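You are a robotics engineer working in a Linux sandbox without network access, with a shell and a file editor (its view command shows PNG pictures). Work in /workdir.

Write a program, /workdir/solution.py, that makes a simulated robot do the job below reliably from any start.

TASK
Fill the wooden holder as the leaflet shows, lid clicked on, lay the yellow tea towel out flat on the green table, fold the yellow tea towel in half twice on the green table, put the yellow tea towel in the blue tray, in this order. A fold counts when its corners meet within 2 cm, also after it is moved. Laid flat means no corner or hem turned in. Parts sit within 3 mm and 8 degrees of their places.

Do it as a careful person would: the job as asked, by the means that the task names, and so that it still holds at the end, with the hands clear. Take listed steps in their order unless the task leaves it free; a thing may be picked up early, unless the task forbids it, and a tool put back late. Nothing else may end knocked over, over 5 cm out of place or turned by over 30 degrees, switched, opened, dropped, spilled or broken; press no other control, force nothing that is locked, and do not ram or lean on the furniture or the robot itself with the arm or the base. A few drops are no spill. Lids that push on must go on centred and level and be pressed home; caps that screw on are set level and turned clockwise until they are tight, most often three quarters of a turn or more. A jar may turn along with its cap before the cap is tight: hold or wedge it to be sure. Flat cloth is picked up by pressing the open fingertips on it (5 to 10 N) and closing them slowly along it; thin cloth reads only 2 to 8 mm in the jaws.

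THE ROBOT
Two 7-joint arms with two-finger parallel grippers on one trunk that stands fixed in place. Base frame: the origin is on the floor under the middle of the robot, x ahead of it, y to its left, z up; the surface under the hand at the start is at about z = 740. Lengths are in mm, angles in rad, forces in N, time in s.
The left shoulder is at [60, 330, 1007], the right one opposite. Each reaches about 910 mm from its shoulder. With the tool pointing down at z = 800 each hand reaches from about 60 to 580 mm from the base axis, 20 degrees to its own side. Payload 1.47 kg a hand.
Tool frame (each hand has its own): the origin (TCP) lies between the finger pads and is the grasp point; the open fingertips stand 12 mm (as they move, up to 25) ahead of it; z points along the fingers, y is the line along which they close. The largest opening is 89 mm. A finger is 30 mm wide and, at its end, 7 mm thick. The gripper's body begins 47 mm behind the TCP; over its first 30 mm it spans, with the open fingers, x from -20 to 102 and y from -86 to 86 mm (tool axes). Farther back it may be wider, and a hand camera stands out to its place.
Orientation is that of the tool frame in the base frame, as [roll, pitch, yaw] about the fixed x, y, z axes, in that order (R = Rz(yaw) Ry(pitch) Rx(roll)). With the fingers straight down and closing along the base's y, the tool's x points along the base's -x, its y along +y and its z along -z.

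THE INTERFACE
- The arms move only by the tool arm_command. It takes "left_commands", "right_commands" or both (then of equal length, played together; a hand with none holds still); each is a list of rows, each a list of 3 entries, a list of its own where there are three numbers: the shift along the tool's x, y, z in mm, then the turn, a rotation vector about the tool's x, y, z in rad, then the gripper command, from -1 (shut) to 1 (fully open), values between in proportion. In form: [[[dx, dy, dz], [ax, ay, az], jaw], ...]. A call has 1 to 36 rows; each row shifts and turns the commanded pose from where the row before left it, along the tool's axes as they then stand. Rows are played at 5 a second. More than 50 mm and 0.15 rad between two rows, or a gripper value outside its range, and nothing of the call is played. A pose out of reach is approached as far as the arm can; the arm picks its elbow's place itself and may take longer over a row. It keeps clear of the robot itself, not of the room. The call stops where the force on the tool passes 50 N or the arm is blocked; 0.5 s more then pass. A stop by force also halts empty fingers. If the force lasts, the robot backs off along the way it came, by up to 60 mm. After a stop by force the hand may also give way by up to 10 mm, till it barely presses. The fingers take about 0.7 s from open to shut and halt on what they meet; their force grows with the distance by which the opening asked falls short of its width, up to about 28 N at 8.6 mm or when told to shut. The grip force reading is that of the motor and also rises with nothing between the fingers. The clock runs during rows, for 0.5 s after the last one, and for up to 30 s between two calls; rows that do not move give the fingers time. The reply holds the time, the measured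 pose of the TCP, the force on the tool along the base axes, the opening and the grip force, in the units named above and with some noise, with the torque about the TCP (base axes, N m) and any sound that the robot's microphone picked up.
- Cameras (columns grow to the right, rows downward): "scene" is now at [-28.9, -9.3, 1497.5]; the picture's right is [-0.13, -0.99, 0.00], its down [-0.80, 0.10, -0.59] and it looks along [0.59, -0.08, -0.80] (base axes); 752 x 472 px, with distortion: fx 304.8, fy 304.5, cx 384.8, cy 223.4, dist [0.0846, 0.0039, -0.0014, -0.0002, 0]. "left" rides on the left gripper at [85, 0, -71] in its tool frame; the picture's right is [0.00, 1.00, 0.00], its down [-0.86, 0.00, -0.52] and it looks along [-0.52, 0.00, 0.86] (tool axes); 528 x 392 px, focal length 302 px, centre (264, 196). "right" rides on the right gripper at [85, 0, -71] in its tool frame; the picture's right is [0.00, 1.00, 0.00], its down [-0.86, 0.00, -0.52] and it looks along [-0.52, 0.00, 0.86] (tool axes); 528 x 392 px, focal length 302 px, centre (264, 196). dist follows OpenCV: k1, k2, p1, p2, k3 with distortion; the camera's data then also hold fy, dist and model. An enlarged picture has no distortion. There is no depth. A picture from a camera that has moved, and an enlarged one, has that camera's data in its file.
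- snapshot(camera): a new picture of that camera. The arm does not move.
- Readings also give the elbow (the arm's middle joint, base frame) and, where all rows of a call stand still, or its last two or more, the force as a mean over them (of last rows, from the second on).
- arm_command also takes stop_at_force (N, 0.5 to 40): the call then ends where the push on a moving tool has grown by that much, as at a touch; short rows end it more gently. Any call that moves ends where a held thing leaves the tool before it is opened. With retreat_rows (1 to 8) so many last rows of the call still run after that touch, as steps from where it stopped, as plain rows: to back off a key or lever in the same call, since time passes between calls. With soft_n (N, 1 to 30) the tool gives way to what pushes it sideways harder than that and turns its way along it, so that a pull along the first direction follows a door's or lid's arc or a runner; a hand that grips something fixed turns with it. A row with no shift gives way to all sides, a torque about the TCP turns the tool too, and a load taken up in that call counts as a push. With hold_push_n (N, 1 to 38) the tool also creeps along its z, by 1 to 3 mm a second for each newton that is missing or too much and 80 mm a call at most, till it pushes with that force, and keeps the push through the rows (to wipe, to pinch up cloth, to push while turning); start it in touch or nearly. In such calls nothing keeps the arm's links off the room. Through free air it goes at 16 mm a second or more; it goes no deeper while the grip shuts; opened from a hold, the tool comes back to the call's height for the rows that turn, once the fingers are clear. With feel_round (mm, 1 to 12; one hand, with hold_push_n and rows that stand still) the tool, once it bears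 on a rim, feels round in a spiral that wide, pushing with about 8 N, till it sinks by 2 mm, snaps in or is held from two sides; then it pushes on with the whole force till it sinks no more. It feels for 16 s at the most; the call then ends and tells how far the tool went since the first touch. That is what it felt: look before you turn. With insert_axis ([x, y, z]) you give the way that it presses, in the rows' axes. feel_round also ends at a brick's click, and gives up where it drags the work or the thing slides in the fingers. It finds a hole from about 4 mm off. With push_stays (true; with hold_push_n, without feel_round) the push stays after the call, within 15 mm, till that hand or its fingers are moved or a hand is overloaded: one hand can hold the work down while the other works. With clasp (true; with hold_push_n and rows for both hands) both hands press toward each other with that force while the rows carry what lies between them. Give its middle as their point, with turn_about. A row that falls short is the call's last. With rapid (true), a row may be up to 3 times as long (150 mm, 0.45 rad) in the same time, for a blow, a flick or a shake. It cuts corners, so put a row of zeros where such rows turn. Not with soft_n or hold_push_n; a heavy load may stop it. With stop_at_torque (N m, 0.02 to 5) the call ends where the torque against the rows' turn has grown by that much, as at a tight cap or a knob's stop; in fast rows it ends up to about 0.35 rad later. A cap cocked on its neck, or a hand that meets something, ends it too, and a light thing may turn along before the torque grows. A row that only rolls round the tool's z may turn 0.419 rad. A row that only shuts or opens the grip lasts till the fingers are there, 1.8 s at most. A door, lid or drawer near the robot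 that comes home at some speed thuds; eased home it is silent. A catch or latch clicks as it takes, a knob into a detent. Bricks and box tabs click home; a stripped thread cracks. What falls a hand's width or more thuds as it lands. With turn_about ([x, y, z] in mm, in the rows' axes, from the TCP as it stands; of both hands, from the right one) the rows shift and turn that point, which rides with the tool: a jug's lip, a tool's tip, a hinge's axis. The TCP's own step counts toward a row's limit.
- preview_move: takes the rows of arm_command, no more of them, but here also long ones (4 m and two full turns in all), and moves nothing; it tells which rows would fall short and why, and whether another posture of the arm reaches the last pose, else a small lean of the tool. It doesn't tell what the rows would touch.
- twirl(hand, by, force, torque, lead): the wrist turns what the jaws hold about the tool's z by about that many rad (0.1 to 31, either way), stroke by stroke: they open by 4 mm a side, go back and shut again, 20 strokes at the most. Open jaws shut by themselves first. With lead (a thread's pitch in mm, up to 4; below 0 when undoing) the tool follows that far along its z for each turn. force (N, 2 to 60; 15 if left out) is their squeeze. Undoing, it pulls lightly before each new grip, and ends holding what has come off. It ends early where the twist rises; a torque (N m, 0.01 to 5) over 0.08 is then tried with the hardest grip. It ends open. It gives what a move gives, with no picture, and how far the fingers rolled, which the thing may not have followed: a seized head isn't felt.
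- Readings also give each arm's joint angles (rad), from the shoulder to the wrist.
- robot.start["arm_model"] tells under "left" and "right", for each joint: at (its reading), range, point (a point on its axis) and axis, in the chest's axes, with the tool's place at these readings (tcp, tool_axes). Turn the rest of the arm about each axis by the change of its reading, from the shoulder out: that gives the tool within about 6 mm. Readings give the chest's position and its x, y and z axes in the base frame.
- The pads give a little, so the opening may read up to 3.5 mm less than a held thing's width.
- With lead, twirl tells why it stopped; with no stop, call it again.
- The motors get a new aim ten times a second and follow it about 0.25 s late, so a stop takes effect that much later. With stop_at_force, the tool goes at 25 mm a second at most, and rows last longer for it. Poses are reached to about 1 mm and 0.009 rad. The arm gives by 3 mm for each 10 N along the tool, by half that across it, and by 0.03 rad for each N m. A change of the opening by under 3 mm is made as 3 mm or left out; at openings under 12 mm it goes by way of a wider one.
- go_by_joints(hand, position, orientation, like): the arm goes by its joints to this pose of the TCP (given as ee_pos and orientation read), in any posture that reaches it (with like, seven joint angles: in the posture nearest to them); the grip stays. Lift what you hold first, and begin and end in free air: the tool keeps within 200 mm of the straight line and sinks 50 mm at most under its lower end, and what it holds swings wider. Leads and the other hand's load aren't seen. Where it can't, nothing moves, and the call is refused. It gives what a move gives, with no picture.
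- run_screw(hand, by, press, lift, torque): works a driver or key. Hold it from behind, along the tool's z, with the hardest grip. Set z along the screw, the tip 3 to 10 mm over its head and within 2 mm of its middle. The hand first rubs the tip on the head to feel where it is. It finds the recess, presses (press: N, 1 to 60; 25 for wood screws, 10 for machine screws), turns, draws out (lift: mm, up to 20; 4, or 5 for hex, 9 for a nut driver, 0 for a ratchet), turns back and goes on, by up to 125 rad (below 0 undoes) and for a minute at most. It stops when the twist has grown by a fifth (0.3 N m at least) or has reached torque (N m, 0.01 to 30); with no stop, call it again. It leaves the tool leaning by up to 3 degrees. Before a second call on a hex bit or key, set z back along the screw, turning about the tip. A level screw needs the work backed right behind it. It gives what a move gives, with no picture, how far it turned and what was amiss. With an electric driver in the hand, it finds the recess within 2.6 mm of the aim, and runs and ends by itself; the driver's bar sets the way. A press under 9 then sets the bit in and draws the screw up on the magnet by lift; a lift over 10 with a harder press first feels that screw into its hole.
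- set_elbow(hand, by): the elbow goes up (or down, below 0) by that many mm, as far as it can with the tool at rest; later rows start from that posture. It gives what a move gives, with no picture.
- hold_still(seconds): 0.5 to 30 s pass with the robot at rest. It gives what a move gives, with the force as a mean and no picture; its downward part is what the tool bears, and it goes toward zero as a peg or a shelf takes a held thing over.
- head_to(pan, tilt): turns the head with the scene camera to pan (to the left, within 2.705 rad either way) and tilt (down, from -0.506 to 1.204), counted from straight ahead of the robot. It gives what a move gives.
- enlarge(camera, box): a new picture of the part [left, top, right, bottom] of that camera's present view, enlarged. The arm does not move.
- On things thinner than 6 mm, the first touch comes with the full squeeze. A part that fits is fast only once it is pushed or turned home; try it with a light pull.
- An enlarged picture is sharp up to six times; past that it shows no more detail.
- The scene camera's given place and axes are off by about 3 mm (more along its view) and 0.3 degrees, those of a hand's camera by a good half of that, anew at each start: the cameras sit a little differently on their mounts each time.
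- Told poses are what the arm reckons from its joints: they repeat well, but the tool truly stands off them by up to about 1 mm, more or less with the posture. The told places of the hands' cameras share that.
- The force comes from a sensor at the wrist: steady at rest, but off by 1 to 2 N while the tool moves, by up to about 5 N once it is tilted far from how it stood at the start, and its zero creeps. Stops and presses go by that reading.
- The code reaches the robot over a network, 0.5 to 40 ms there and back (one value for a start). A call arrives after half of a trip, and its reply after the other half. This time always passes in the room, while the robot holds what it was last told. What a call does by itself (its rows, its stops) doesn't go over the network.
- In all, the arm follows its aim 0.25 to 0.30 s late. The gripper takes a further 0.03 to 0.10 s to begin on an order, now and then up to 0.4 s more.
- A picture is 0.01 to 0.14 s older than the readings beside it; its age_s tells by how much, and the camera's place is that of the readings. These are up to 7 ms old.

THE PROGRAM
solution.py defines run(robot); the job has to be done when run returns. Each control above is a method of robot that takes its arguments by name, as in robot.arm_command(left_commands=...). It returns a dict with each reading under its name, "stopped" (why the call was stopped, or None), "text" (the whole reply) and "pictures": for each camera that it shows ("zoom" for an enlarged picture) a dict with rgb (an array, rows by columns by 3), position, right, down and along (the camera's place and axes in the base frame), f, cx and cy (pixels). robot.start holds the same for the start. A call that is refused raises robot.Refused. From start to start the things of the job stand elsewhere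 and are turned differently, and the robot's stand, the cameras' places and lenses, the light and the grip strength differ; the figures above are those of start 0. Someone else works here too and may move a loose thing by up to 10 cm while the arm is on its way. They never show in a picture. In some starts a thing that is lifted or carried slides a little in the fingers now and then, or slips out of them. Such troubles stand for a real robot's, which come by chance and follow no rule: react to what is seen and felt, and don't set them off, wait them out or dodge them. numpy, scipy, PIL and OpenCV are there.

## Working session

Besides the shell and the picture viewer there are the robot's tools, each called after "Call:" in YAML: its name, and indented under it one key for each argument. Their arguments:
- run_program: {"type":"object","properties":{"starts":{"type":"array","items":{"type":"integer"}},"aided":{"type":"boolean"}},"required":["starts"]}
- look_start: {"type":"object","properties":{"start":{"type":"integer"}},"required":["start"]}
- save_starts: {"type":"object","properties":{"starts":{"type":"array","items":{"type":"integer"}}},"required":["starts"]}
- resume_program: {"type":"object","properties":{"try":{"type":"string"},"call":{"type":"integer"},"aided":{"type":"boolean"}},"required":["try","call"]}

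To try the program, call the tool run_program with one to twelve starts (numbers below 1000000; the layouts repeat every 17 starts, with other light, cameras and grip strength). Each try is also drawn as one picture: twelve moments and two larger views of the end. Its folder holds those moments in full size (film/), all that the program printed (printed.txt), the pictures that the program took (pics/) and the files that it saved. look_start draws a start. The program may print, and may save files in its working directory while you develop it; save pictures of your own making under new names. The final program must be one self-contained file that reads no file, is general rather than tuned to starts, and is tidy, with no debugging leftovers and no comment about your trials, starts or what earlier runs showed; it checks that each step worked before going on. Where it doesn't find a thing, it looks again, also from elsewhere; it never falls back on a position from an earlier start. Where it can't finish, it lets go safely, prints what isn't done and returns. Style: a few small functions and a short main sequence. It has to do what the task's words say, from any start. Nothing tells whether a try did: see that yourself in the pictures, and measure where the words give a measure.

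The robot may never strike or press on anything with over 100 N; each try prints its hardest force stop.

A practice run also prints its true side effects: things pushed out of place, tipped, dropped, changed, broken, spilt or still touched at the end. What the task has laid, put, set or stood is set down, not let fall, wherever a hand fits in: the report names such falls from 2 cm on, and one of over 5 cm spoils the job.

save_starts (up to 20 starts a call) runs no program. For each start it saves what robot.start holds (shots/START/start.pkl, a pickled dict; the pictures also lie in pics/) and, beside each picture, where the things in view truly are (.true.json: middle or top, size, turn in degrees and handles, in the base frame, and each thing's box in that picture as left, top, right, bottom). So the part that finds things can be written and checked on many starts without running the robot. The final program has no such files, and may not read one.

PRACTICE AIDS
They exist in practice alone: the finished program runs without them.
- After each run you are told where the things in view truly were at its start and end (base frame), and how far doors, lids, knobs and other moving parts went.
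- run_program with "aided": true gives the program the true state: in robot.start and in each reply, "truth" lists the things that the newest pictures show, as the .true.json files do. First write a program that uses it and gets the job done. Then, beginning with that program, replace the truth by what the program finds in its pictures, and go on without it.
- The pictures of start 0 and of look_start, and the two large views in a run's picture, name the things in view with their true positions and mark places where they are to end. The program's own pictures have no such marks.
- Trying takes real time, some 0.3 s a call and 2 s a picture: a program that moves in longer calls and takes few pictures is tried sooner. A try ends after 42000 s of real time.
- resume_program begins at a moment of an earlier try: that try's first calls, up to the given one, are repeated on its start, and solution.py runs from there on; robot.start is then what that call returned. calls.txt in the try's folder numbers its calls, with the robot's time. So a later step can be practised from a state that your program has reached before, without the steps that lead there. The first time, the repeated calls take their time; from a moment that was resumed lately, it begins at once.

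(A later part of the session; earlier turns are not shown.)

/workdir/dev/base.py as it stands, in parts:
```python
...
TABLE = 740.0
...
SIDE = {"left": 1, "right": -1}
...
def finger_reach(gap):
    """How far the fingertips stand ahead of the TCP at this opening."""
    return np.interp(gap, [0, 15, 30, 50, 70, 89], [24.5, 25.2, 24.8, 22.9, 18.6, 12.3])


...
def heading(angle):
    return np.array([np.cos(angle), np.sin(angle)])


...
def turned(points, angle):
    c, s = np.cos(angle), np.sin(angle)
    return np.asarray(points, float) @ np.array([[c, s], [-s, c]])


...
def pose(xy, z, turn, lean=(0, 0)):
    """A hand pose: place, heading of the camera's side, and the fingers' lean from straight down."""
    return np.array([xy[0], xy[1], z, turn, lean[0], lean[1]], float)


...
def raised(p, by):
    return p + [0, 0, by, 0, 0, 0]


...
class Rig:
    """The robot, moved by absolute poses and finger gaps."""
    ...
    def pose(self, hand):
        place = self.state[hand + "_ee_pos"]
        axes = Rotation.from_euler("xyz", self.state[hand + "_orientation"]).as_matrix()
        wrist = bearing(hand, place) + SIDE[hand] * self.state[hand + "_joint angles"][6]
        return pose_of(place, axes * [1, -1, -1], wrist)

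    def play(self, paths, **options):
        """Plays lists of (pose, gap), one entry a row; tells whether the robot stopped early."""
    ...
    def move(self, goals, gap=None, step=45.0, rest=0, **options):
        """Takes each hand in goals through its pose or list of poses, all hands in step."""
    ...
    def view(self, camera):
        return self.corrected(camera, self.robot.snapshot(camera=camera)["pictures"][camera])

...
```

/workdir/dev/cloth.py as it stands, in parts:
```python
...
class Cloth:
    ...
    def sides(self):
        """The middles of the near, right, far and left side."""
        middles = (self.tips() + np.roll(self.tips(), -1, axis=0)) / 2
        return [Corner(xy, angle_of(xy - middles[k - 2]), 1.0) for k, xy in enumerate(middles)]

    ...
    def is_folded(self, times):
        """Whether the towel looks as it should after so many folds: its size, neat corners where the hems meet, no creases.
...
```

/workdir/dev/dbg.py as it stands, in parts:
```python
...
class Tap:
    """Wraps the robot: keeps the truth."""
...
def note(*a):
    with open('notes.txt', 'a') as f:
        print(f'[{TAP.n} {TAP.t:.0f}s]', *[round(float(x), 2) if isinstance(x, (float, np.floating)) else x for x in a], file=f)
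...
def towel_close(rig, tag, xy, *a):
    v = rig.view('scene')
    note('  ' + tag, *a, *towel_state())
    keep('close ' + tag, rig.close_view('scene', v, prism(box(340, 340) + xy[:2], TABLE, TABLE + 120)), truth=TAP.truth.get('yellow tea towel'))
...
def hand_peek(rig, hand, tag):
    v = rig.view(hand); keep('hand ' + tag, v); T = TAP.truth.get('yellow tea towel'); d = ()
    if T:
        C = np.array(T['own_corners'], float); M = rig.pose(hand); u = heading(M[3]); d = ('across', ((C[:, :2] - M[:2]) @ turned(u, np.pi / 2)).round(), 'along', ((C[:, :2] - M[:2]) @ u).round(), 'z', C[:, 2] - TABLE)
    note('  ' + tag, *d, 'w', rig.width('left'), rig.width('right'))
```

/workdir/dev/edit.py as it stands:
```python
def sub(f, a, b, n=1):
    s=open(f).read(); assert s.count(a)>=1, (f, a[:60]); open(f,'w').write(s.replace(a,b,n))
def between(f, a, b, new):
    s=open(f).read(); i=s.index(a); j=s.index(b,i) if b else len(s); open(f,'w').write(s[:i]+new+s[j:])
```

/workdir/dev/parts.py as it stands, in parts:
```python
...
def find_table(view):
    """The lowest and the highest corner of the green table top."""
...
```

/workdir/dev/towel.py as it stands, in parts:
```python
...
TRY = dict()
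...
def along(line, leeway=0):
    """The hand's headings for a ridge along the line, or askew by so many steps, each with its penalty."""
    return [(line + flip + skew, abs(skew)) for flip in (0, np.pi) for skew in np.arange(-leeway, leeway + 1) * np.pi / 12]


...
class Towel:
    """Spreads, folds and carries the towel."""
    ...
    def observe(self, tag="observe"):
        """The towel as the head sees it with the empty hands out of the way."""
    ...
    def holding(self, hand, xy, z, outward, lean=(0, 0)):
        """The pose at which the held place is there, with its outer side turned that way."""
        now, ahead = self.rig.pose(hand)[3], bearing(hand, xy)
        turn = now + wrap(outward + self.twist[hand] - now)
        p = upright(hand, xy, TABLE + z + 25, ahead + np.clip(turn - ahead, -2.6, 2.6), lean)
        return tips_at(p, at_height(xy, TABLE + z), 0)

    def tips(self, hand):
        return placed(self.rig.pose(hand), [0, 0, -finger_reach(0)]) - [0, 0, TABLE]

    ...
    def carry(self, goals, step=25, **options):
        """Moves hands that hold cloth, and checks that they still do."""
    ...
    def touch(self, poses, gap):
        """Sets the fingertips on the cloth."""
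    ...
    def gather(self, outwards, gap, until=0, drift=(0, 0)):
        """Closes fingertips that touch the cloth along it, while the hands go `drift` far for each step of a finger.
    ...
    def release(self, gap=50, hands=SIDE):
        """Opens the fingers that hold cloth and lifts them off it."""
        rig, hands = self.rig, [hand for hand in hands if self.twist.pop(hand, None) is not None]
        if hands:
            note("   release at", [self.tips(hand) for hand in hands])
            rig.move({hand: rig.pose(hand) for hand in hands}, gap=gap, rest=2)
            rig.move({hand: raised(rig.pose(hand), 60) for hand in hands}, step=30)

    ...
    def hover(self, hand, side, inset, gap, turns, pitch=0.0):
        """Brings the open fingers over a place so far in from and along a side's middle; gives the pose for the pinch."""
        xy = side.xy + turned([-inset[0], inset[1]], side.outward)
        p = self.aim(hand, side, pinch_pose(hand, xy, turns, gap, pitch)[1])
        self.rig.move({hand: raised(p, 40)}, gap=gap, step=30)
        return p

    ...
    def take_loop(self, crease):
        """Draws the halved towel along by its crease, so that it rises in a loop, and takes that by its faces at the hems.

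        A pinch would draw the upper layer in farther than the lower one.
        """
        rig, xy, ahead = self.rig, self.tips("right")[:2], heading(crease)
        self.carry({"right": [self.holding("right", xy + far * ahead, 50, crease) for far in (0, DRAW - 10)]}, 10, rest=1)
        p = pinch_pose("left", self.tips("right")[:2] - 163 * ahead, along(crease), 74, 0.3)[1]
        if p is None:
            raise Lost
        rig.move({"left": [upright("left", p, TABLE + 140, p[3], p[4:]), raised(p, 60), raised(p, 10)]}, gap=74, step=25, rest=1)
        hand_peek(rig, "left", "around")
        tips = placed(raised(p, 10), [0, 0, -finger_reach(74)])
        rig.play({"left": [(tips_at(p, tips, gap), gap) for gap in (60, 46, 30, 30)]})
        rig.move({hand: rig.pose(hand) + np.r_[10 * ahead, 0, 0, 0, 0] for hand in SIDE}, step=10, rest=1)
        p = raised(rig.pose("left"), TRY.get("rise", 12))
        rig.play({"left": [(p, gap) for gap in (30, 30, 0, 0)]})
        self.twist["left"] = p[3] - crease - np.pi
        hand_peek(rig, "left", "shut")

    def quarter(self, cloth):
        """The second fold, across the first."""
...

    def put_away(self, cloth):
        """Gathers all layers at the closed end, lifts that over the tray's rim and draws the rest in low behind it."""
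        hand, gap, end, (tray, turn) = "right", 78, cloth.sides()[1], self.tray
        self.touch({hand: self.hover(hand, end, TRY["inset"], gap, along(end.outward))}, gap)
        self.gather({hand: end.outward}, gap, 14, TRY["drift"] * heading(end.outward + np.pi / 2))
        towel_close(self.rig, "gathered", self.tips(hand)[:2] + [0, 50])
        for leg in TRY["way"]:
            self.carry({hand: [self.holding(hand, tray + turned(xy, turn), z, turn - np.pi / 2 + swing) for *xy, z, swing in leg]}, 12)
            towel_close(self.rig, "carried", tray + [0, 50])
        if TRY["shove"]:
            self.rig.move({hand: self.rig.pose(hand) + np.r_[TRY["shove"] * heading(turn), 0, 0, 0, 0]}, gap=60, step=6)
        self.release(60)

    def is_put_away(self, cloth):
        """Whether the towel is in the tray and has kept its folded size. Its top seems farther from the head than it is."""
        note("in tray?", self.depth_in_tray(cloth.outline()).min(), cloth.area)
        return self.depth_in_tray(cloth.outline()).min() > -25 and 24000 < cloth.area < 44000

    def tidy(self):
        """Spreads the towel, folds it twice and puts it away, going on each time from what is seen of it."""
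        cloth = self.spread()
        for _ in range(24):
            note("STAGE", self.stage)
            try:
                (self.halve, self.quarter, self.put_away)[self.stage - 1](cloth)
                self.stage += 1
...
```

```bash
cd /workdir; cat dev/base.py; cat dev/main.py; cat dev/full.sh dev/build.sh dev/var.sh dev/last.sh; cat dev/e23.py
```

```text
from dataclasses import dataclass
from itertools import permutations, product

import cv2
import numpy as np
from scipy import ndimage
from scipy.optimize import least_squares
from scipy.spatial.transform import Rotation

TABLE = 740.0
SHOULDER = {"left": np.array([60.0, 330.0]), "right": np.array([60.0, -330.0])}
SIDE = {"left": 1, "right": -1}
OTHER = {"left": "right", "right": "left"}
FULL_GAP = 89.0


def finger_reach(gap):
    """How far the fingertips stand ahead of the TCP at this opening."""
    return np.interp(gap, [0, 15, 30, 50, 70, 89], [24.5, 25.2, 24.8, 22.9, 18.6, 12.3])


class Trouble(Exception):
    """A step cannot be finished."""


# ---------------------------------------------------------------- geometry

def unit(v):
    return np.asarray(v, float) / (np.linalg.norm(v) + 1e-9)


def heading(angle):
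    return np.array([np.cos(angle), np.sin(angle)])


def angle_of(v):
    return np.arctan2(v[1], v[0])


def wrap(angle, period=2 * np.pi):
    return (angle + period / 2) % period - period / 2


def turned(points, angle):
    c, s = np.cos(angle), np.sin(angle)
    return np.asarray(points, float) @ np.array([[c, s], [-s, c]])


def at_height(points, z):
    points = np.asarray(points, float)
    return np.concatenate([points, np.broadcast_to(z, points.shape[:-1])[..., None]], -1)


def pose(xy, z, turn, lean=(0, 0)):
    """A hand pose: place, heading of the camera's side, and the fingers' lean from straight down."""
    return np.array([xy[0], xy[1], z, turn, lean[0], lean[1]], float)


def frame(p):
    return (Rotation.from_rotvec([p[5], -p[4], 0]) * Rotation.from_euler("z", p[3])).as_matrix()


def pose_of(place, axes, near_turn):
    lean = -unit(axes[:2, 2]) * np.arccos(np.clip(axes[2, 2], -1, 1))
    turn = angle_of(Rotation.from_rotvec([-lean[1], lean[0], 0]).apply(axes[:, 0]))
    return pose(place, place[2], near_turn + wrap(turn - near_turn), lean)


def tool_axes(p):
    return frame(p) * [1, -1, -1]


def placed(p, points):
    return p[:3] + np.asarray(points, float) @ frame(p).T


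def carried(p, old, new):
    """Where pose p comes to be when something fixed to it goes from pose old to pose new."""
    change = frame(new) @ frame(old).T
    return pose_of(new[:3] + change @ (p - old)[:3], change @ frame(p), p[3] + new[3] - old[3])


def raised(p, by):
    return p + [0, 0, by, 0, 0, 0]


def bearing(hand, xy):
    """The heading at which the wrist is in the middle of its range."""
    return angle_of(np.asarray(xy[:2]) - SHOULDER[hand])


def in_reach(hand, p, spare=15):
    """Whether the wrist is near enough to the shoulder at this pose."""
    fingers = tool_axes(p)[:, 2]
    flange = p[:3] - 247 * fingers - at_height(SHOULDER[hand], 1007)
    along = flange @ fingers
    return np.hypot(along, np.linalg.norm(flange - along * fingers) - 76) < 645 - spare


def upright(hand, xy, z, turn=None, lean=(0, 0)):
    """A pose in reach, with the fingers as near to upright, or to the given lean, as may be."""
    outward = bearing(hand, xy)
    turn = outward if turn is None else outward + wrap(turn - outward)
    for stoop in np.arange(0, 1.0, 0.025):
        p = pose(xy, z, turn, lean + stoop * heading(outward))
        if in_reach(hand, p):
            break
    return p


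def tips_at(p, place, gap):
    """The pose p shifted so that the fingertips are at the place."""
    return p + np.r_[place - placed(p, [0, 0, -finger_reach(gap)]), 0, 0, 0]


# ---------------------------------------------------------------- cameras

class View:
    """A picture with its camera."""

    def __init__(self, picture):
        self.rgb = picture["rgb"]
        self.eye = np.array(picture["position"], float)
        axes = np.array([picture["right"], picture["down"], picture["along"]], float)
        self.axes = Rotation.from_matrix(axes).as_matrix()
        self.focal = np.array([picture["f"], picture.get("fy", picture["f"])])
        self.centre = np.array([picture["cx"], picture["cy"]]) - 0.5
        self.k1 = picture["dist"][0] if "dist" in picture else 0.0

    def pixels(self, points):
        local = (np.asarray(points, float) - self.eye) @ self.axes.T
        flat = local[..., :2] / np.maximum(local[..., 2:], 1.0)
        return self.centre + self.focal * flat * (1 + self.k1 * (flat ** 2).sum(-1, keepdims=True))

    def on_plane(self, pixels, z):
        flat = (np.asarray(pixels, float) - self.centre) / self.focal
        flat = flat / (1 + self.k1 * (flat ** 2).sum(-1, keepdims=True))
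        rays = at_height(flat, 1.0) @ self.axes
        return self.eye[:2] + rays[..., :2] * (z - self.eye[2]) / rays[..., 2:]


# ---------------------------------------------------------------- the robot

class Rig:
    """The robot, moved by absolute poses and finger gaps."""

    def __init__(self, robot):
        self.robot = robot
        self.state = robot.start
        self.gap = {hand: FULL_GAP if self.width(hand) > 80 else 0.0 for hand in SIDE}
        self.sounds, self.parked = [], set()
        self.scene_error = np.zeros(3)

    def width(self, hand):
        return self.state[hand + "_grip_width"]

    def force(self, hand):
        return np.array(self.state[hand + "_contact_force"])

    def pose(self, hand):
        place = self.state[hand + "_ee_pos"]
        axes = Rotation.from_euler("xyz", self.state[hand + "_orientation"]).as_matrix()
        wrist = bearing(hand, place) + SIDE[hand] * self.state[hand + "_joint angles"][6]
        return pose_of(place, axes * [1, -1, -1], wrist)

    def play(self, paths, **options):
        """Plays lists of (pose, gap), one entry a row; tells whether the robot stopped early."""
        rows = {}
        for hand, path in paths.items():
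            last, rows[hand] = self.pose(hand), []
            for p, gap in path:
                axes = tool_axes(last)
                turn = Rotation.from_matrix(axes.T @ tool_axes(p)).as_rotvec()
                jaw = float(np.clip(2 * gap / FULL_GAP - 1, -1, 1))
                rows[hand].append([((p - last)[:3] @ axes).round(4).tolist(), turn.round(6).tolist(), jaw])
                last = p
        for first in range(0, len(path), 36):
            commands = {hand + "_commands": rows[hand][first:first + 36] for hand in rows}
            self.state = self.robot.arm_command(**commands, **options)
            self.parked -= set(paths)
            self.sounds += [line for line in self.state["text"].splitlines() if line.startswith("heard")]
            self.gap.update({hand: paths[hand][first:first + 36][-1][1] for hand in paths})
            astray = max(np.linalg.norm((self.pose(hand) - paths[hand][first:first + 36][-1][0])[:3]) for hand in paths)
            if astray > 20 and not self.state["stopped"] and "hold_push_n" not in options:
                note("ASTRAY", astray, {h: self.pose(h) - paths[h][first:first + 36][-1][0] for h in paths}, self.state["text"].splitlines()[-1][:200])
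            if self.state["stopped"] or astray > 25:
                return True
        return False

    def move(self, goals, gap=None, step=45.0, rest=0, **options):
        """Takes each hand in goals through its pose or list of poses, all hands in step."""
        legs = {hand: np.vstack([self.pose(hand), goal]) for hand, goal in goals.items()}
        paths = {hand: [] for hand in goals}
        for spans in zip(*(np.diff(leg, axis=0) for leg in legs.values())):
            count = max(max(np.linalg.norm(s[:3]) / step, (abs(s[3]) + np.linalg.norm(s[4:])) / 0.14) for s in spans)
            count = max(1, int(np.ceil(count)))
            for (hand, path), span in zip(paths.items(), spans):
                start = path[-1] if path else legs[hand][0]
                path += [start + span * k / count for k in range(1, count + 1)]
        return self.play({hand: [(p, self.gap[hand] if gap is None else gap) for p in path + path[-1:] * rest]
                          for hand, path in paths.items()}, **options)

    def rise(self, hand, z=TABLE + 130):
        now = self.pose(hand)
        if now[2] < z - 5:
            self.move({hand: upright(hand, now, z, now[3])})

    def look(self, hand, xy, height):
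        """The hand camera's view from above a place, with the fingers open."""
        self.rise(hand)
        self.move({hand: upright(hand, xy, TABLE + height)}, gap=FULL_GAP, rest=1)
        return self.view(hand)

    def park(self, hand):
        """Takes an empty hand out of the head's view of the table."""
        if hand in self.parked:
            return
        self.rise(hand)
        goal = pose((270, 540 * SIDE[hand]), 1020, 0.8 * SIDE[hand])
        for _ in range(2):
            try:
                self.state = self.robot.go_by_joints(
                    hand=hand, position=goal[:3].tolist(), like=[-0.8, -0.6, 0, 2.5, 0, 1.25, 0],
                    orientation=Rotation.from_matrix(tool_axes(goal)).as_euler("xyz").tolist())
                break
            except self.robot.Refused:
                note("PARK refused")
                self.move({hand: [upright(hand, (400, 330 * SIDE[hand]), 1000), goal]})
        self.parked.add(hand)

    def clear_hands(self):
        """Parks the hands. The farther one goes first, since its arm may be passing over the other."""
        for hand in sorted(SIDE, key=lambda hand: -self.pose(hand)[0]):
            self.park(hand)

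    def corrected(self, camera, picture):
        view = View(picture)
        view.eye -= self.scene_error * (camera == "scene")
        return view

    def view(self, camera):
        return self.corrected(camera, self.robot.snapshot(camera=camera)["pictures"][camera])

    def seek(self, find, name):
        """The head's view and what find makes of it. While that is None, the head turns and looks again."""
        pan, tilt = self.robot.start["head pan, tilt"]
        for aside, down in [(0.4, 0), (-0.4, 0), (0, 0.2), (0, 0), (0, 0)]:
            view = self.view("scene")
            if (found := find(view)) is not None:
                return view, found
            self.state = self.robot.head_to(pan=pan + aside, tilt=min(tilt + down, 1.2))
        raise Trouble(f"the {name} is nowhere to be seen")

    def close_view(self, camera, whole, points):
        """An enlarged picture that just holds the points; whole is a present view of that camera."""
        pixels = whole.pixels(points).reshape(-1, 2)
        size = np.array(whole.rgb.shape[1::-1])
        half = size / 2 * np.clip((np.ptp(pixels, axis=0) / size).max(), 1 / 6, 1)
        middle = np.clip((pixels.min(0) + pixels.max(0)) / 2, half, size - half)
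        box = [int(round(v)) for v in (*(middle - half), *(middle + half))]
        return self.corrected(camera, self.robot.enlarge(camera=camera, box=box)["pictures"]["zoom"])


# ---------------------------------------------------------------- the job

STEPS = ["fill the holder", "lay the towel out flat", "fold it once", "fold it again", "put it in the tray"]


def run(robot):
    robot = Tap(robot)
    rig, towel = Rig(robot), None
    try:
        rig.clear_hands()
        filling = Filling(rig, rig.seek(find_table, "green table")[1])
        filling.fill()
        note("PART1 DONE real", time.time() - robot.t0, "scene error", rig.scene_error, "holder", filling.holder)
        rig.clear_hands()
        towel = Towel(rig, rig.seek(find_table, "green table")[1], filling.holder)
        TRY["limit"] = robot.t + LIMIT
        towel.tidy()
        filling.check()
        print("The holder is filled, and the towel lies folded in the tray.")
    except (Trouble, robot.Refused) as trouble:
        note("TROUBLE", trouble)
        print(f"Stopped, as {trouble}. Not done:", ", ".join(STEPS[towel.stage + 1 if towel else 0:] or STEPS[:1]))
        if towel:
            towel.put_down()
    rig.clear_hands()
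    note("real", time.time() - robot.t0)
cd /workdir/dev; cat base.py fit.py parts.py holder.py cloth.py towel.py dbg.py main.py > ../solution.py; echo "LIMIT = $1" >> ../solution.py; python3 -m py_compile ../solution.py
cd /workdir/dev; cat base.py fit.py parts.py holder.py cloth.py towel.py dbg.py $1 > ../solution.py; python3 -m py_compile ../solution.py
sh /workdir/dev/build.sh $1; echo "V.update($2)" >> /workdir/solution.py
cd /workdir; date; d=$(ls -d runs/*_start* | tail -1); grep -E "around|shut|folded|in tray|TROUB|PINCH|LOST|stopped|ASTRAY" $d/notes.txt | cut -c1-150; python3 dev/m43.py $(basename $d); python3 dev/m19.py ${1:-4} 350 $(basename $d):0:1000:${2:-hand,close,fold2,tray}
def run(robot):
    robot = Tap(robot); rig = Rig(robot)
    TRY.update(V); note('VARIANT', V)
    rig.parked = set(SIDE); rig.scene_error = np.array(V.get("err", [2.99, 2.47, -4.56]))
    table = find_table(rig.view('scene'))
    th = robot.truth['wooden holder']
    t = Towel(rig, table, pose(th['centre'][:2], TABLE, np.radians(th['yaw'])))
    try:
        t.quarter(t.observe('fold1'))
        c = t.observe('fold2'); c.is_folded(2)
        t.put_away(c)
        t.is_put_away(t.observe('tray'))
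    except (Trouble, Lost) as e:
        note('TROUBLE', repr(e))
    note('real', time.time()-robot.t0)
V = dict(inset=(26, 24), drift=1, shove=0, rise=12, way=[[(-10, 175, 90, 0), (-20, 75, 90, 0)], [(35, 40, 28, 0)], [(35, -40, 24, 0)], [(35, -82, 20, 0)]])
```

```bash
cd /workdir; sed -n 236,330p dev/towel.py
```

```text
            raise Lost

    def gather(self, outwards, gap, until=0, drift=(0, 0)):
        """Closes fingertips that touch the cloth along it, while the hands go `drift` far for each step of a finger.

        From the gap `until` on, the fingers shut clear of the table.
        """
        rig = self.rig
        steps = [(np.r_[np.multiply(drift, (now - gap) / 2), finger_reach(now) - finger_reach(gap), 0, 0, 0], now)
                 for now in [*np.linspace(gap, until, 10), until]]
        rig.play({hand: [(rig.pose(hand) + shift, now) for shift, now in steps] for hand in outwards}, hold_push_n=PRESS)
        if until:
            rig.move({hand: raised(rig.pose(hand), 6) for hand in outwards})
            rig.move({hand: rig.pose(hand) for hand in outwards}, gap=0, rest=1)
        rig.move({hand: raised(rig.pose(hand), 16) for hand in outwards}, step=8)
        self.twist.update({hand: rig.pose(hand)[3] - outward for hand, outward in outwards.items()})
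        note("PINCHED", "+".join(outwards), gap, until, PRESS, "ok" if all(map(self.holds, outwards)) else "EMPTY", [rig.width(hand) for hand in outwards], *[rig.pose(hand)[3:] for hand in outwards])
        if not all(self.holds(hand) and rig.width(hand) < 25 for hand in outwards):
            self.release(gap, outwards)
            raise Lost

    def release(self, gap=50, hands=SIDE):
        """Opens the fingers that hold cloth and lifts them off it."""
        rig, hands = self.rig, [hand for hand in hands if self.twist.pop(hand, None) is not None]
        if hands:
            note("   release at", [self.tips(hand) for hand in hands])
            rig.move({hand: rig.pose(hand) for hand in hands}, gap=gap, rest=2)
            rig.move({hand: raised(rig.pose(hand), 60) for hand in hands}, step=30)

    def put_down(self):
        """After a mishap, lets whatever is still held sink onto the free middle of the table."""
        self.release(hands=[hand for hand in self.twist if not self.holds(hand)])
        if any(self.tips(hand)[2] > 60 or self.tips(hand)[0] < self.front for hand in self.twist):
            for hand in SIDE.keys() - self.twist.keys():
                self.rig.park(hand)
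            y, ways = self.place_for(*TOWEL)[0][1], {}
            for hand in self.twist:
                own = y + 110 * SIDE[hand] * (len(self.twist) - 1)
                stops = [(self.tips(hand)[:2], 480), ((self.front + 300, own), 480), ((self.front + 150, own), 30)]
                ways[hand] = [self.holding(hand, xy, z, SIDE[hand] * np.pi / 2) for xy, z in stops]
            self.rig.move(ways, step=25)
        self.release()

    # -- spreading

    def hindrance(self, spot, p):
        """What speaks against a pinch: things or the table's edge by the fingers, and misses at that place."""
        fingers = spot.xy + np.outer([-1, 0, 1], (spot.gap / 2 + 4) * heading(p[3] + np.pi / 2))
        cramped = self.grid.value(self.clear, fingers).min() < 13 or fingers[:, 0].min() < self.front + 6
        return 60 * cramped + 15 * sum(np.linalg.norm(spot.xy - xy) < 30 for xy in self.missed)

    def plan(self, hand, spot):
        """The effort and the pose of a pinch from which the hand can turn the ridge to its own side."""
        true = spot.quality > TRUE_CORNER
        effort, p = pinch_pose(hand, spot.xy, along(spot.outward, 1 if true else 3), spot.gap,
                               later=true * wrap(SIDE[hand] * np.pi / 2 - spot.outward))
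        return (effort, p) if p is None else (effort + self.hindrance(spot, p), p)

    def loose_holds(self, cloth, chance):
        """Ways to take any places of the outline: far apart, and best of all a true corner for the left hand."""
        depth = ndimage.distance_transform_edt(cloth.mask) * cloth.grid.cell
        spots = [spot for spot in map(spot_inside, cloth.places()) if cloth.grid.value(depth, spot.xy[None])[0] > 12]
        worth = {(hand, k): 0.7 * np.tanh(3 * spot.quality) - 0.15 * self.plan(hand, spot)[0] + chance * RNG.random()
                 for hand in SIDE for k, spot in enumerate(spots)}
        for (hand, k), value in worth.items():
            yield Hold(value - 2.5, {hand: spots[k]})
        for (i, a), (j, b) in permutations(enumerate(spots), 2):
            pair, apart = {"left": a, "right": b}, np.linalg.norm(a.xy - b.xy)
            if apart > 185 and passing_room(pair) > 40:
                value = 1.5 * (a.quality > TRUE_CORNER) + 0.003 * min(apart, 330) + 0.004 * min(passing_room(pair), 160)
                yield Hold(value + worth["left", i] + worth["right", j] - 1.4, pair)

    def hem_poses(self, spots):
        """The effort and the poses for two pinches on a hem, with the hands' cameras on the same side."""
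        (near, far), room = sorted(spots, key=lambda hand: spots[hand].xy[0]), passing_room(spots)
        pitch = 0.4 * (spots[far].xy[0] - spots[near].xy[0] > 130 and room < 230)
        later, choices = wrap(np.pi / 2 - angle_of(spots["left"].xy - spots["right"].xy)), [(np.inf, None)]
        for flip in (0, np.pi) if room > 110 else ():
            plans = {hand: pinch_pose(hand, spot.xy, [(spot.outward + flip + np.pi * (hand == "left"), flip / 8)],
                                      spot.gap, pitch * (hand == near), later) for hand, spot in spots.items()}
            if all(p is not None for _, p in plans.values()):
                effort = sum(effort + self.hindrance(spots[hand], p) for hand, (effort, p) in plans.items())
                choices.append((effort, {hand: plans[hand][1] for hand in (near, far)}))
        return min(choices, key=lambda choice: choice[0])

    def hem_holds(self, hem, chance):
        """Ways to take a hem: best of all a whole short one, by true corners, the left one first."""
        length, luck = len(hem.points), chance * RNG.random()
        for same_face, span in product((True, False), (300, 260, 225, 200)):
            ends = {"left": int(same_face), "right": int(not same_face)}
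            first = "right" if hem.cornered[ends["right"]] > hem.cornered[ends["left"]] else "left"
            second, span = OTHER[first], min(span, length - (24 if hem.cornered[ends[OTHER[first]]] else 8))
            spots = {first: spot_on_hem(hem, ends[first], 24), second: spot_on_hem(hem, ends[second], length - span)}
            effort, poses = self.hem_poses(spots)
            if span > 192 and poses:
```

```bash
cd /workdir; cat dev/cloth.py; cat dev/dbg.py; cat dev/m43.py; cat dev/m19.py; cat dev/m34.py
```

```text
# ---------------------------------------------------------------- seeing the towel

TOWEL = (450.0, 315.0)
TRUE_CORNER = 0.35  # from this quality on, a pointed place is most likely a corner of the hems


class Lost(Exception):
    """The towel is not in the fingers, or not where it should be."""


@dataclass
class Corner:
    xy: np.ndarray
    outward: float  # heading of its tip
    quality: float  # near 1 for a corner of the hems that lies flat and bare


@dataclass
class Hem:
    points: np.ndarray  # a millimetre apart, with the cloth on their left
    cornered: list  # whether the first point is a true corner, and whether the last is


def evenly(points):
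    """Points a millimetre apart along a line."""
    run = np.r_[0, np.linalg.norm(np.diff(points, axis=0), axis=1).cumsum()]
    return np.column_stack([np.interp(np.arange(run[-1]), run, column) for column in points.T])


class Cloth:
    """What a picture shows of the towel, laid onto the table's level."""

    def __init__(self, view, low, high, cell=1.25):
        self.grid = grid = Map(low, high, cell)
        colour, (red, blue) = colours(view), tints(view)

        def layer(image):
            return grid.layer(view, image, TABLE + 1)

        yellow = ndimage.binary_opening(layer(colour["yellow"]) > 0.5, iterations=round(2.5 / cell))
        near_yellow = ndimage.distance_transform_edt(~yellow) * cell < 13
        white = layer((red > -0.14) & (blue > -0.14)) > 0.5
        paper = ndimage.binary_dilation(white & ~near_yellow, iterations=round(18 / cell), mask=white)
        self.ground = (layer(colour["green"] | colour["blue"]) > 0.5) | paper
        cloth = (layer((red > -0.14) & (red < 0.5)) > 0.5) & near_yellow & ~paper
        self.mask = ndimage.binary_fill_holes(largest_patch(ndimage.binary_opening(cloth, iterations=2)))
        self.area = self.mask.sum() * grid.cell ** 2
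        self.light = np.log(layer(view.rgb[..., 0]) + 6)
        along_x, along_y = np.gradient(ndimage.gaussian_filter(layer(blue), 1))
        self.weave = (along_x + 1j * along_y) ** 4 / (along_x ** 2 + along_y ** 2 + 1e-9)
        self.corners = self.find_corners() if self.area > 1000 and cell < 2 else []

    def outline(self):
        """Points around the towel, counterclockwise and a millimetre apart."""
        cells = max(cv2.findContours(np.uint8(self.mask), cv2.RETR_EXTERNAL, cv2.CHAIN_APPROX_NONE)[0], key=len)
        points = ndimage.gaussian_filter1d(self.grid.xy[cells[:, 0, 1], cells[:, 0, 0]], 1.5, axis=0, mode="wrap")
        return evenly(points[::int(np.sign(cv2.contourArea(np.float32(points), oriented=True)))])

    def find_corners(self):
        """The pointed places of the outline, the most corner-like first."""
        points = self.outline()
        back, ahead = np.roll(points, 25, axis=0) - points, np.roll(points, -25, axis=0) - points
        depth = np.linalg.norm(back + ahead, axis=1) * self.grid.value(self.mask, points + (back + ahead) / 3)
        tips = np.flatnonzero((depth > 14) & (depth == ndimage.maximum_filter1d(depth, 41, mode="wrap")))
        return sorted((self.judge(np.roll(points, -tip, axis=0)) for tip in tips), key=lambda corner: -corner.quality)

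    def judge(self, points):
        """Rates the first of the outline's points: straight hems at a right angle, square to the check, no creases."""
        hems = points[6:42], points[:-42:-1][5:]
        ways = [unit(hem[18:].mean(0) - hem[:18].mean(0)) for hem in hems]
        normals = np.array([turned(way, np.pi / 2) for way in ways])
        crooked = max(np.std(hem @ normal) for hem, normal in zip(hems, normals))
        skew, outward = np.arcsin(ways[0] @ ways[1]), angle_of(-ways[0] - ways[1])
        xy = np.linalg.lstsq(normals, [hem.mean(0) @ normal for hem, normal in zip(hems, normals)], rcond=None)[0]
        if np.linalg.norm(xy - points[0]) > 8:
            xy = points[0]
        inside = self.grid.filled(xy + np.array([[5, 5], [48, 5], [38, 38], [5, 48]]) @ ways) & self.mask
        if inside.sum() < 100:
            return Corner(points[0], outward, 0.0)
        square = -(self.weave[inside].sum() * np.exp(-4j * outward)).real / abs(self.weave[inside]).sum()
        bare = self.grid.value(self.ground, xy + np.vstack([np.outer(np.arange(0, 40, 4), a) - 6 * b
                                                            for a, b in (ways, ways[::-1])])).mean()
        faults = [crooked / 1.0, skew / 0.35, (1 - square) / 0.5, self.light[inside].std() / 0.12, (1 - bare) / 0.3]
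        corner = Corner(xy, outward, 1 / (1 + np.sum(np.square(faults))))
        corner.faults = np.array(faults)
        return corner

    def places(self):
        """The corners, and further places all along the outline."""
        points = self.outline()
        across = turned(np.roll(points, 15, axis=0) - np.roll(points, -15, axis=0), np.pi / 2)
        across *= np.sign(np.sum(across * (points - points.mean(0))))
        return self.corners + [Corner(xy, angle_of(way), 0.0) for xy, way in zip(points[::70], across[::70])]

    def frame(self):
        """The corners of the smallest rectangle around the towel."""
        return cv2.boxPoints(cv2.minAreaRect(np.float32(self.grid.xy[self.mask]))).astype(float)

    def hems(self):
        """Stretches of the outline that are straight and run with the check."""
        points = self.outline()
        back, ahead = points - np.roll(points, 18, axis=0), np.roll(points, -18, axis=0) - points
        way, bend = angle_of((back + ahead).T), wrap(angle_of(ahead.T) - angle_of(back.T))
        inside = points + 26 * heading(way + np.pi / 2).T
        core = self.weave * ndimage.binary_erosion(self.mask, iterations=3)
        real, imaginary, weight = (self.grid.value(ndimage.gaussian_filter(layer, 15 / self.grid.cell), inside)
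                                   for layer in (core.real, core.imag, abs(core)))
        even = (abs(bend) < 0.45) & (((real + 1j * imaginary) * np.exp(-4j * way)).real > 0.15 * weight)
        points, even = (np.roll(values, -abs(bend).argmax(), axis=0) for values in (points, even))
        hems = []
        for run, in ndimage.find_objects(ndimage.label(even)[0]):
            if run.stop - run.start > 150:
                ends = [self.corner_near(end) for end in points[run][[0, -1]]]
                line = np.vstack([ends[0].xy, points[run][::8], ends[1].xy])
                hems.append(Hem(evenly(line), [end.quality > TRUE_CORNER for end in ends]))
        return hems

    def corner_near(self, xy):
        return next((corner for corner in self.corners if np.linalg.norm(corner.xy - xy) < 30), Corner(xy, 0.0, 0.0))

    def tips(self):
        """The outline's four outermost points in the order near left, near right, far right, far left."""
        frame, points = self.frame(), self.outline()
        ways = [unit(unit(frame[k] - frame[k - 1]) + unit(frame[k] - frame[k - 3])) for k in range(4)]
        ways.sort(key=lambda way: (angle_of(way) - np.pi / 2) % (2 * np.pi))
        return np.array([points[np.argmax(points @ way)] for way in ways])

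    def lengths(self):
        """Lengths of the near, right, far and left side."""
        return np.linalg.norm(self.tips() - np.roll(self.tips(), -1, axis=0), axis=1)

    def sides(self):
        """The middles of the near, right, far and left side."""
        middles = (self.tips() + np.roll(self.tips(), -1, axis=0)) / 2
        return [Corner(xy, angle_of(xy - middles[k - 2]), 1.0) for k, xy in enumerate(middles)]

    def middle_of(self, side):
        """Where this picture shows the middle of the side; None if it is not near that place."""
        depth, along = turned(self.grid.xy[self.mask] - side.xy, -side.outward).T
        hem = depth[abs(along) < 15].max(initial=-np.inf)
        if abs(hem) > 35:
            return None
        band = along[(depth < hem - 20) & (depth > hem - 70)]
        shift, length = band.mean(), np.sqrt(12) * band.std()
        note("   band", length, shift)
        if length > TOWEL[0] - 30:  # a long side's slack is in its far half, where it was let go
            shift -= np.sin(side.outward) * (458 - length) / 2
        return side.xy + turned([hem, shift], side.outward) if abs(shift) < 25 else None

    def lie(self):
        """Middle and heading of the open towel, going by its far hem and its long sides."""
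        near, far = self.tips().reshape(2, 2, 2).mean(1)
        return far - TOWEL[0] / 2 * unit(far - near), angle_of(far - near)

    def is_open(self, front):
        """Whether the towel lies open lengthwise; its near hem may hang over the table's front edge."""
        near, right, far, left = self.lengths()
        least = np.where(self.tips()[:2, 0] < front, 300, TOWEL[0] - 16)
        wide = abs(far - TOWEL[1]) < 18 and abs(near - TOWEL[1]) < 30
        return wide and ([left, right] > least).all() and self.area > 0.95 * TOWEL[1] * (left + right) / 2

    def wrinkles(self):
        """The area that is shaded by creases."""
        inner, light = ndimage.distance_transform_edt(self.mask) * self.grid.cell > 12, ndimage.gaussian_filter(self.light, 0.7)
        return ((ndimage.grey_closing(light, 11) - light)[inner] > 0.08).sum() * self.grid.cell ** 2

    def is_folded(self, times):
        """Whether the towel looks as it should after so many folds: its size, neat corners where the hems meet, no creases.

        Corners that miss each other by 2 cm make the hems' side that much longer, or a folded side half as much.
        """
        least, most, corners, quality = [((299, 434, 299, 434), (331, 466, 331, 466), 4, 0.15),
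                                         ((299, 210, 288, 210), (329, 234, 329, 234), 2, 0.4),
                                         ((200, 138, 200, 138), (236, 172, 236, 172), 1, 0.33)][times]
        sized = (least < self.lengths()).all() and (self.lengths() < most).all()
        neat = all(self.corner_near(tip).quality > quality for tip in self.tips()[:corners])
        note("folded?", times, sized, [round(float(self.corner_near(tip).quality), 2) for tip in self.tips()], self.wrinkles())
        return sized and neat and self.area > 0.94 * np.prod(TOWEL) / 2 ** times and (times == 0 or self.wrinkles() < 100)

# ---- development helpers
import pickle, time, os
np.set_printoptions(precision=2, suppress=True, linewidth=200)
TAP = None; LOG = []
class Tap:
    """Wraps the robot: keeps the truth."""
    def __init__(s, robot):
        global TAP
        TAP = s
        s._r = robot; s.start = robot.start; s.Refused = robot.Refused; s.truth = {}; s.n = 0; s.last = None; s.t0 = time.time(); s.t = 0
        s._note(robot.start)
    def _note(s, r):
        for t in r.get('truth') or []: s.truth[t['name']] = t
        s.last = r; s.t = r.get('time', s.t)
        return r
    def __getattr__(s, name):
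        def f(**kw):
            r = getattr(s._r, name)(**kw); s.n += 1
            if 'sound' in r.get('text', '') or 'heard' in r.get('text', ''): note('SOUND', [l for l in r['text'].split('\n') if 'sound' in l or 'heard' in l])
            return s._note(r)
        return f
def note(*a):
    with open('notes.txt', 'a') as f:
        print(f'[{TAP.n} {TAP.t:.0f}s]', *[round(float(x), 2) if isinstance(x, (float, np.floating)) else x for x in a], file=f)
def keep(tag, v, **kw):
    with open('log.pkl', 'ab') as f:
        pickle.dump(dict(tag=tag, n=TAP.n, **(vars(v) if v is not None else {}), **kw), f)
def show(g, tag, h):
    r = g.state
    note(f"{tag} {h[0]} {np.round(g.pose(h)[:3],1).tolist()} {np.round(g.pose(h)[3:],2).tolist()} F={r[h+'_contact_force']} w={r[h+'_grip_width']} {'STOP '+r['stopped'][:70] if r['stopped'] else ''}")
def towel_state():
    t = TAP.truth.get('yellow tea towel')
    if not t: return ()
    C = np.array(t['own_corners'])
    return (C.astype(int).tolist(), 'open', t['lies_open'], 'top', t['top_z'], 'sides', np.linalg.norm(C - np.roll(C, -1, 0), axis=1).round(), 'diag', np.linalg.norm(C[:2] - C[2:], axis=1).round())
def towel_note(tag, view, cloth):
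    note(tag.upper(), 'area', round(cloth.area / 1000), cloth.lengths().round(), [round(float(c.quality), 2) for c in cloth.corners[:5]], *towel_state())
    keep(tag, view, truth=TAP.truth.get('yellow tea towel'), low=cloth.grid.low, high=cloth.grid.xy[-1, -1])
def hold_note(h):
    note('HOLD', 'hem' if h.poses else 'loose', 'same' if h.same_face else 'flip', ''.join(k[0] for k in h.cornered) or '-', h.worth,
         *[f"{k[0]}{s.quality:.1f} {s.xy.round().tolist()} {true_miss(s.xy)}" for k, s in h.spots.items()], *[p[3:] for p in (h.poses or {}).values()])
def towel_peek(rig, tag, *a, view=None):
    v = view or rig.view('scene')
    note('  ' + tag, *a, *towel_state())
    keep('peek ' + tag, v, truth=TAP.truth.get('yellow tea towel'))
def towel_close(rig, tag, xy, *a):
    v = rig.view('scene')
    note('  ' + tag, *a, *towel_state())
    keep('close ' + tag, rig.close_view('scene', v, prism(box(340, 340) + xy[:2], TABLE, TABLE + 120)), truth=TAP.truth.get('yellow tea towel'))
def true_miss(xy):
    t = TAP.truth.get('yellow tea towel')
    return 'miss %d' % np.linalg.norm(np.array(t['own_corners'])[:, :2] - xy, axis=1).min() if t else ''
def ridge_note(t, near, tag):
    T = TAP.truth.get('yellow tea towel'); d = None
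    if T:
        t.rig.view('scene'); C = np.array(TAP.truth['yellow tea towel']['own_corners'], float)
        d = (C[:, :2] - t.tips(near)[:2]) @ heading(t.edge()[3] + np.pi / 2)
    note('RIDGE', tag, 'true', None if d is None else d.round(), 'w', t.rig.width(near), t.rig.width(OTHER[near]))
def hand_close(rig, hand, tag, p):
    v = rig.view(hand); keep('hand ' + tag, v); keep('close ' + tag, rig.close_view('scene', rig.view('scene'), prism(box(400, 400) + p[:2] + [80, 0], TABLE, TABLE + 60)))
    note('  ' + tag, *towel_state())

def hand_peek(rig, hand, tag):
    v = rig.view(hand); keep('hand ' + tag, v); T = TAP.truth.get('yellow tea towel'); d = ()
    if T:
        C = np.array(T['own_corners'], float); M = rig.pose(hand); u = heading(M[3]); d = ('across', ((C[:, :2] - M[:2]) @ turned(u, np.pi / 2)).round(), 'along', ((C[:, :2] - M[:2]) @ u).round(), 'z', C[:, 2] - TABLE)
    note('  ' + tag, *d, 'w', rig.width('left'), rig.width('right'))
import re,glob,sys,numpy as np
np.set_printoptions(suppress=True,linewidth=200,precision=0)
for f in sorted(sum([glob.glob(f'/workdir/runs/{p}*/notes.txt') for p in sys.argv[1:]],[])):
    L=open(f).read().split('\n'); last=None
    for l in L:
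        m=re.search(r"\[(\[-?\d+, -?\d+, \d+\](, )?){4}\]",l)
        if not m: continue
        C=np.array(eval(m[0]),float)
        if C.shape!=(4,3): continue
        D=np.linalg.norm(C[:,None]-C,axis=-1)
        tag=l.split()[2]
        s=f"{tag:9s} x {C[:,0]-C[:,0].min()} y {C[:,1]-C[:,1].min()} z {C[:,2]-740} gap {D.max():.0f}"
        if tag=='FOLD2': last=s
        if tag=='gathered': print(f.split('/')[-2],l.split()[0]); print('    ',last)
        if tag in('gathered','carried','TRAY'): print('    ',s)
from off import *
# usage: m19.py cols width run:lo:hi[:tagprefix] ... : raw kept pictures
ims=[]
for a in sys.argv[3:]:
    run,lo,hi,*tag=a.split(':')
    for d in loadlog(run):
        if int(lo)<=d['n']<=int(hi) and 'rgb' in d and (not tag or any(d['tag'].startswith(t) for t in tag[0].split(','))):
            im=bgr(d['rgb'])
            if d['tag'].startswith('peek') and im.shape[1]>700: im=cv2.resize(im[40:400,150:630],None,fx=1.5,fy=1.5,interpolation=cv2.INTER_CUBIC)
            cv2.putText(im,f"{run[9:]}:{d['n']} {d['tag']}",(5,22),0,.7,(0,0,255),2); ims.append(im)
mont(ims,'/workdir/view/m.png',int(sys.argv[1]),int(sys.argv[2]))
from m13 import *
import glob, os
# folded observations with their true corner gaps
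def samples(tags, runs=('039','042','043','046','047','048','049','05','06')):
    for p in sorted(glob.glob('/workdir/runs/*/log.pkl')):
        run=p.split('/')[-2]
        if not run.startswith(runs): continue
        for d in loadlog(run):
            if d['tag'] in tags and 'low' in d and d.get('truth'): yield run,d
def gaps(d):
    C=np.array(d['truth']['own_corners'],float); D=np.linalg.norm(C[:,None]-C,axis=-1)
    return D
if __name__=='__main__':
    ims=[]
    for run,d in samples([sys.argv[1]],tuple(sys.argv[4:]) or ('05','06')):
        v=mkview(d); c=Cloth(v,d['low'],d['high']); g=c.grid; D=gaps(d)
        if sys.argv[1]=='fold1' and c.area<55000: continue
        gap=np.sort(D,1)[:,1].max() if sys.argv[1]=='fold1' else D.max()
        im=np.uint8(np.nan_to_num(sample(v.rgb,v.pixels(at_height(g.xy,741)))))[...,::-1].copy()
        def px(p): return tuple(int(x) for x in ((np.array(p[:2])-g.low)/g.cell)[::-1].round())
        for p in d['truth']['own_corners']: cv2.circle(im,px(p),2,(0,0,0),-1)
        im=im[::-1,::-1].copy(); cv2.putText(im,f"{run[1:3]}.{run[9:]}:{d['n']} {gap:.0f}",(3,20),0,.7,(255,255,255),2); ims.append(im)
        print(run,d['n'],round(gap),c.lengths().round(),[round(float(c.corner_near(t).quality),2) for t in c.tips()])
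    sheet(ims,int(sys.argv[2]),k=float(sys.argv[3]))
```

```bash
cd /workdir/dev; cp towel.py towel12.py; cat edit.py; python3 - <<'E'
from edit import *
f='towel.py'
sub(f,'TRY.get("rise", 12)','4')
between(f,'    def put_away(self, cloth):','    def is_put_away','''    def put_away(self, cloth):
        """Gathers a pleat of all layers across the open end, so that the corners cannot shift, and lays the towel in by that."""
        rig, hand, gap, end, (tray, turn) = self.rig, "right", TRY["gap"], cloth.sides()[3], self.tray
        outward = end.outward + TRY["slant"]
        self.touch({hand: self.hover(hand, end, TRY["inset"], gap, along(outward + np.pi / 2))}, gap)
        self.gather({hand: outward}, gap, 14, heading(outward))
        towel_close(rig, "gathered", self.tips(hand)[:2])
        hand_peek(rig, hand, "pleat")
        xy = self.tips(hand)[:2]
        self.carry({hand: [self.holding(hand, xy - back * heading(outward), z, outward) for back, z in TRY["peel"]]}, 15, rest=1)
        towel_close(rig, "carried", xy)
        final = turn + TRY["slant"]
        for leg in TRY["way"]:
            self.carry({hand: [self.holding(hand, tray + turned(TRY["aim"], turn) + far * heading(final), z, final, nod * heading(final)) for far, z, nod in leg]}, 15, rest=1)
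            towel_close(rig, "carried", tray)
            hand_peek(rig, hand, "leg")
        if TRY["smooth"]:
            rig.move({hand: raised(rig.pose(hand), -30)}, step=5, stop_at_force=3)
            note("down", self.tips(hand))
            steps = [(np.r_[heading(final) * now * TRY["smooth"], finger_reach(now) - finger_reach(8), 0, 0, 0], now) for now in np.linspace(8, gap + 6, 10)]
            rig.play({hand: [(rig.pose(hand) + shift, now) for shift, now in steps]}, hold_push_n=TRY["push"])
            hand_peek(rig, hand, "smoothed")
        self.release(gap + 6)

''')
E
cat > e24.py <<'E'
def run(robot):
    robot = Tap(robot); rig = Rig(robot)
    TRY.update(V); note('VARIANT', V)
    rig.parked = set(SIDE); rig.scene_error = np.array(V.get("err", [2.99, 2.47, -4.56]))
    table = find_table(rig.view('scene'))
    th = robot.truth['wooden holder']
    t = Towel(rig, table, pose(th['centre'][:2], TABLE, np.radians(th['yaw'])))
    try:
        t.quarter(t.observe('fold1'))
        c = t.observe('fold2'); c.is_folded(2)
        t.put_away(c)
        t.is_put_away(t.observe('tray'))
    except (Trouble, Lost) as e:
        note('TROUBLE', repr(e))
    note('real', time.time()-robot.t0)
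V = dict(gap=74, inset=(54, 0), slant=0, aim=(28, 0), peel=[(25, 80), (90, 180)], smooth=0.7, push=5,
         way=[[(-190, 185, 0), (-170, 150, 0)], [(-110, 115, 0), (-15, 45, 0.2)], [(-25, 14, 0.2), (-25, 12, 0)]])
E
sh var.sh e24.py "dict()"; python3 lint.py | grep -v unused
```

```text
def sub(f, a, b, n=1):
    s=open(f).read(); assert s.count(a)>=1, (f, a[:60]); open(f,'w').write(s.replace(a,b,n))
def between(f, a, b, new):
    s=open(f).read(); i=s.index(a); j=s.index(b,i) if b else len(s); open(f,'w').write(s[:i]+new+s[j:])
never used Filling
never used LOG
never used fill
never used hand_close
never used os
never used ridge_note
never used tidy
```

Call:
resume_program:
  try: "042_start104"
  call: 314
  aided: true

```text
start 104: the program ran to its end; ended at 632 s after 69 calls; force stops 0; side effects: none; picture: runs/061_start104/film.png
truly, at the start (base frame, mm): wooden holder middle [686.0, 314.0, 769.0], turned -99.0 degrees; large pastry ring middle [475.0, 295.0, 748.0], turned 10.0 degrees; medium pastry ring middle [542.0, 523.0, 748.0], turned 18.0 degrees; small pastry ring middle [546.0, 115.0, 748.0], turned -160.0 degrees; tiny pastry ring middle [547.0, 214.0, 748.0], turned 79.0 degrees; round cake stamp middle [638.0, 472.0, 765.0], turned 109.0 degrees; square cake stamp middle [575.0, 409.0, 765.0], turned -58.0 degrees; triangular cake stamp middle [462.0, 562.0, 765.0], turned -26.0 degrees; oblong cake stamp middle [518.0, 374.0, 765.0], turned -89.0 degrees; dye pot middle [405.0, 73.0, 755.0], turned 179.0 degrees; dye pot lid middle [450.0, 388.0, 746.0], turned -165.0 degrees; yellow tea towel middle [530.0, -25.0, 760.0], its own corners [[450.0, -92.0, 741.0], [601.0, -119.0, 745.0], [663.0, 38.0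, 741.0], [505.0, 100.0, 741.0]], 25% lying open; green table top [715.0, 0.0, 740.0], turned -90.0 degrees; tray top [595.0, -363.0, 744.0], turned -114.0 degrees
truly, at the end (base frame, mm): wooden holder middle [686.0, 314.0, 769.0], turned -99.0 degrees; large pastry ring middle [698.0, 392.0, 766.0], turned 17.0 degrees; medium pastry ring middle [698.0, 392.0, 776.0], turned 2.0 degrees; small pastry ring middle [698.0, 391.0, 786.0], turned 120.0 degrees; tiny pastry ring middle [698.0, 391.0, 796.0], turned 99.0 degrees; round cake stamp middle [664.0, 336.0, 775.0], turned 81.0 degrees; square cake stamp middle [714.0, 329.0, 775.0], turned -99.0 degrees; triangular cake stamp middle [659.0, 284.0, 775.0], turned -99.0 degrees; oblong cake stamp middle [706.0, 277.0, 775.0], turned -99.0 degrees; dye pot middle [672.0, 228.0, 765.0], turned -154.0 degrees; dye pot lid middle [672.0, 228.0, 781.0], turned 178.0 degrees; yellow tea towel middle [550.0, -387.0, 752.0], its own corners [[630.0, -340.0, 745.0], [640.0, -345.0, 745.0], [647.0, -357.0, 745.0], [636.0, -361.0, 745.0]], 23% lying open; green table top [715.0, 0.0, 740.0], turned -90.0 degrees; tray top [571.0, -397.0, 744.0], turned -108.0 degrees; blue tray middle [571.0, -397.0, 752.0], turned -108.0 degrees
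```

```bash
cd /workdir; sh dev/last.sh 4 "close,fold2,tray,hand pleat,hand leg,hand smooth"
```

```text
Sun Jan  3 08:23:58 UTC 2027
[12 552s] PINCHED right 78 14 8 ok [5.9] [-0.2  -0.    0.01]
[15 561s]   around across [ 137. -131. -129.  137.] along [-10. -18. -15. -11.] z [1. 1. 3. 3.] w 74.0 5.9
[19 566s]   shut across [ 110. -111. -110.  112.] along [-18. -26. -23. -19.] z [1. 1. 3. 3.] w 4.1 5.9
[33 593s] folded? 2 True [0.3, 0.54, 0.7, 0.67] 62.5
[42 608s] PINCHED right 74 14 8 ok [6.5] [-0.01  0.   -0.  ]
[69 632s] in tray? 19.93 35895.31
061_start104 [43
     FOLD2     x [0. 2. 9. 9.] y [0. 8. 8. 3.] z [1. 3. 6. 1.] gap 13
     gathered  x [ 0.  6. 11. 18.] y [0. 9. 8. 2.] z [27. 16. 21.  1.] gap 32
     carried   x [ 0.  2.  7. 15.] y [ 6. 10.  9.  0.] z [183. 171. 178. 153.] gap 34
     carried   x [12. 16. 15.  0.] y [14.  2.  0.  5.] z [150. 139. 146. 121.] gap 33
     carried   x [2. 8. 4. 0.] y [17. 11.  7.  0.] z [52. 43. 48. 24.] gap 33
     carried   x [0. 2. 2. 2.] y [24. 21. 14.  0.] z [24. 14. 17.  5.] gap 31
     TRAY      x [ 0. 10. 17.  6.] y [21. 16.  4.  0.] z [5. 5. 5. 5.] gap 24Traceback (most recent call last):
  File "/workdir/dev/m19.py", line 5, in <module>
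    run,lo,hi,*tag=a.split(':')
    ^^^^^^^^^^^^^^
ValueError: not enough values to unpack (expected at least 3, got 1)
```

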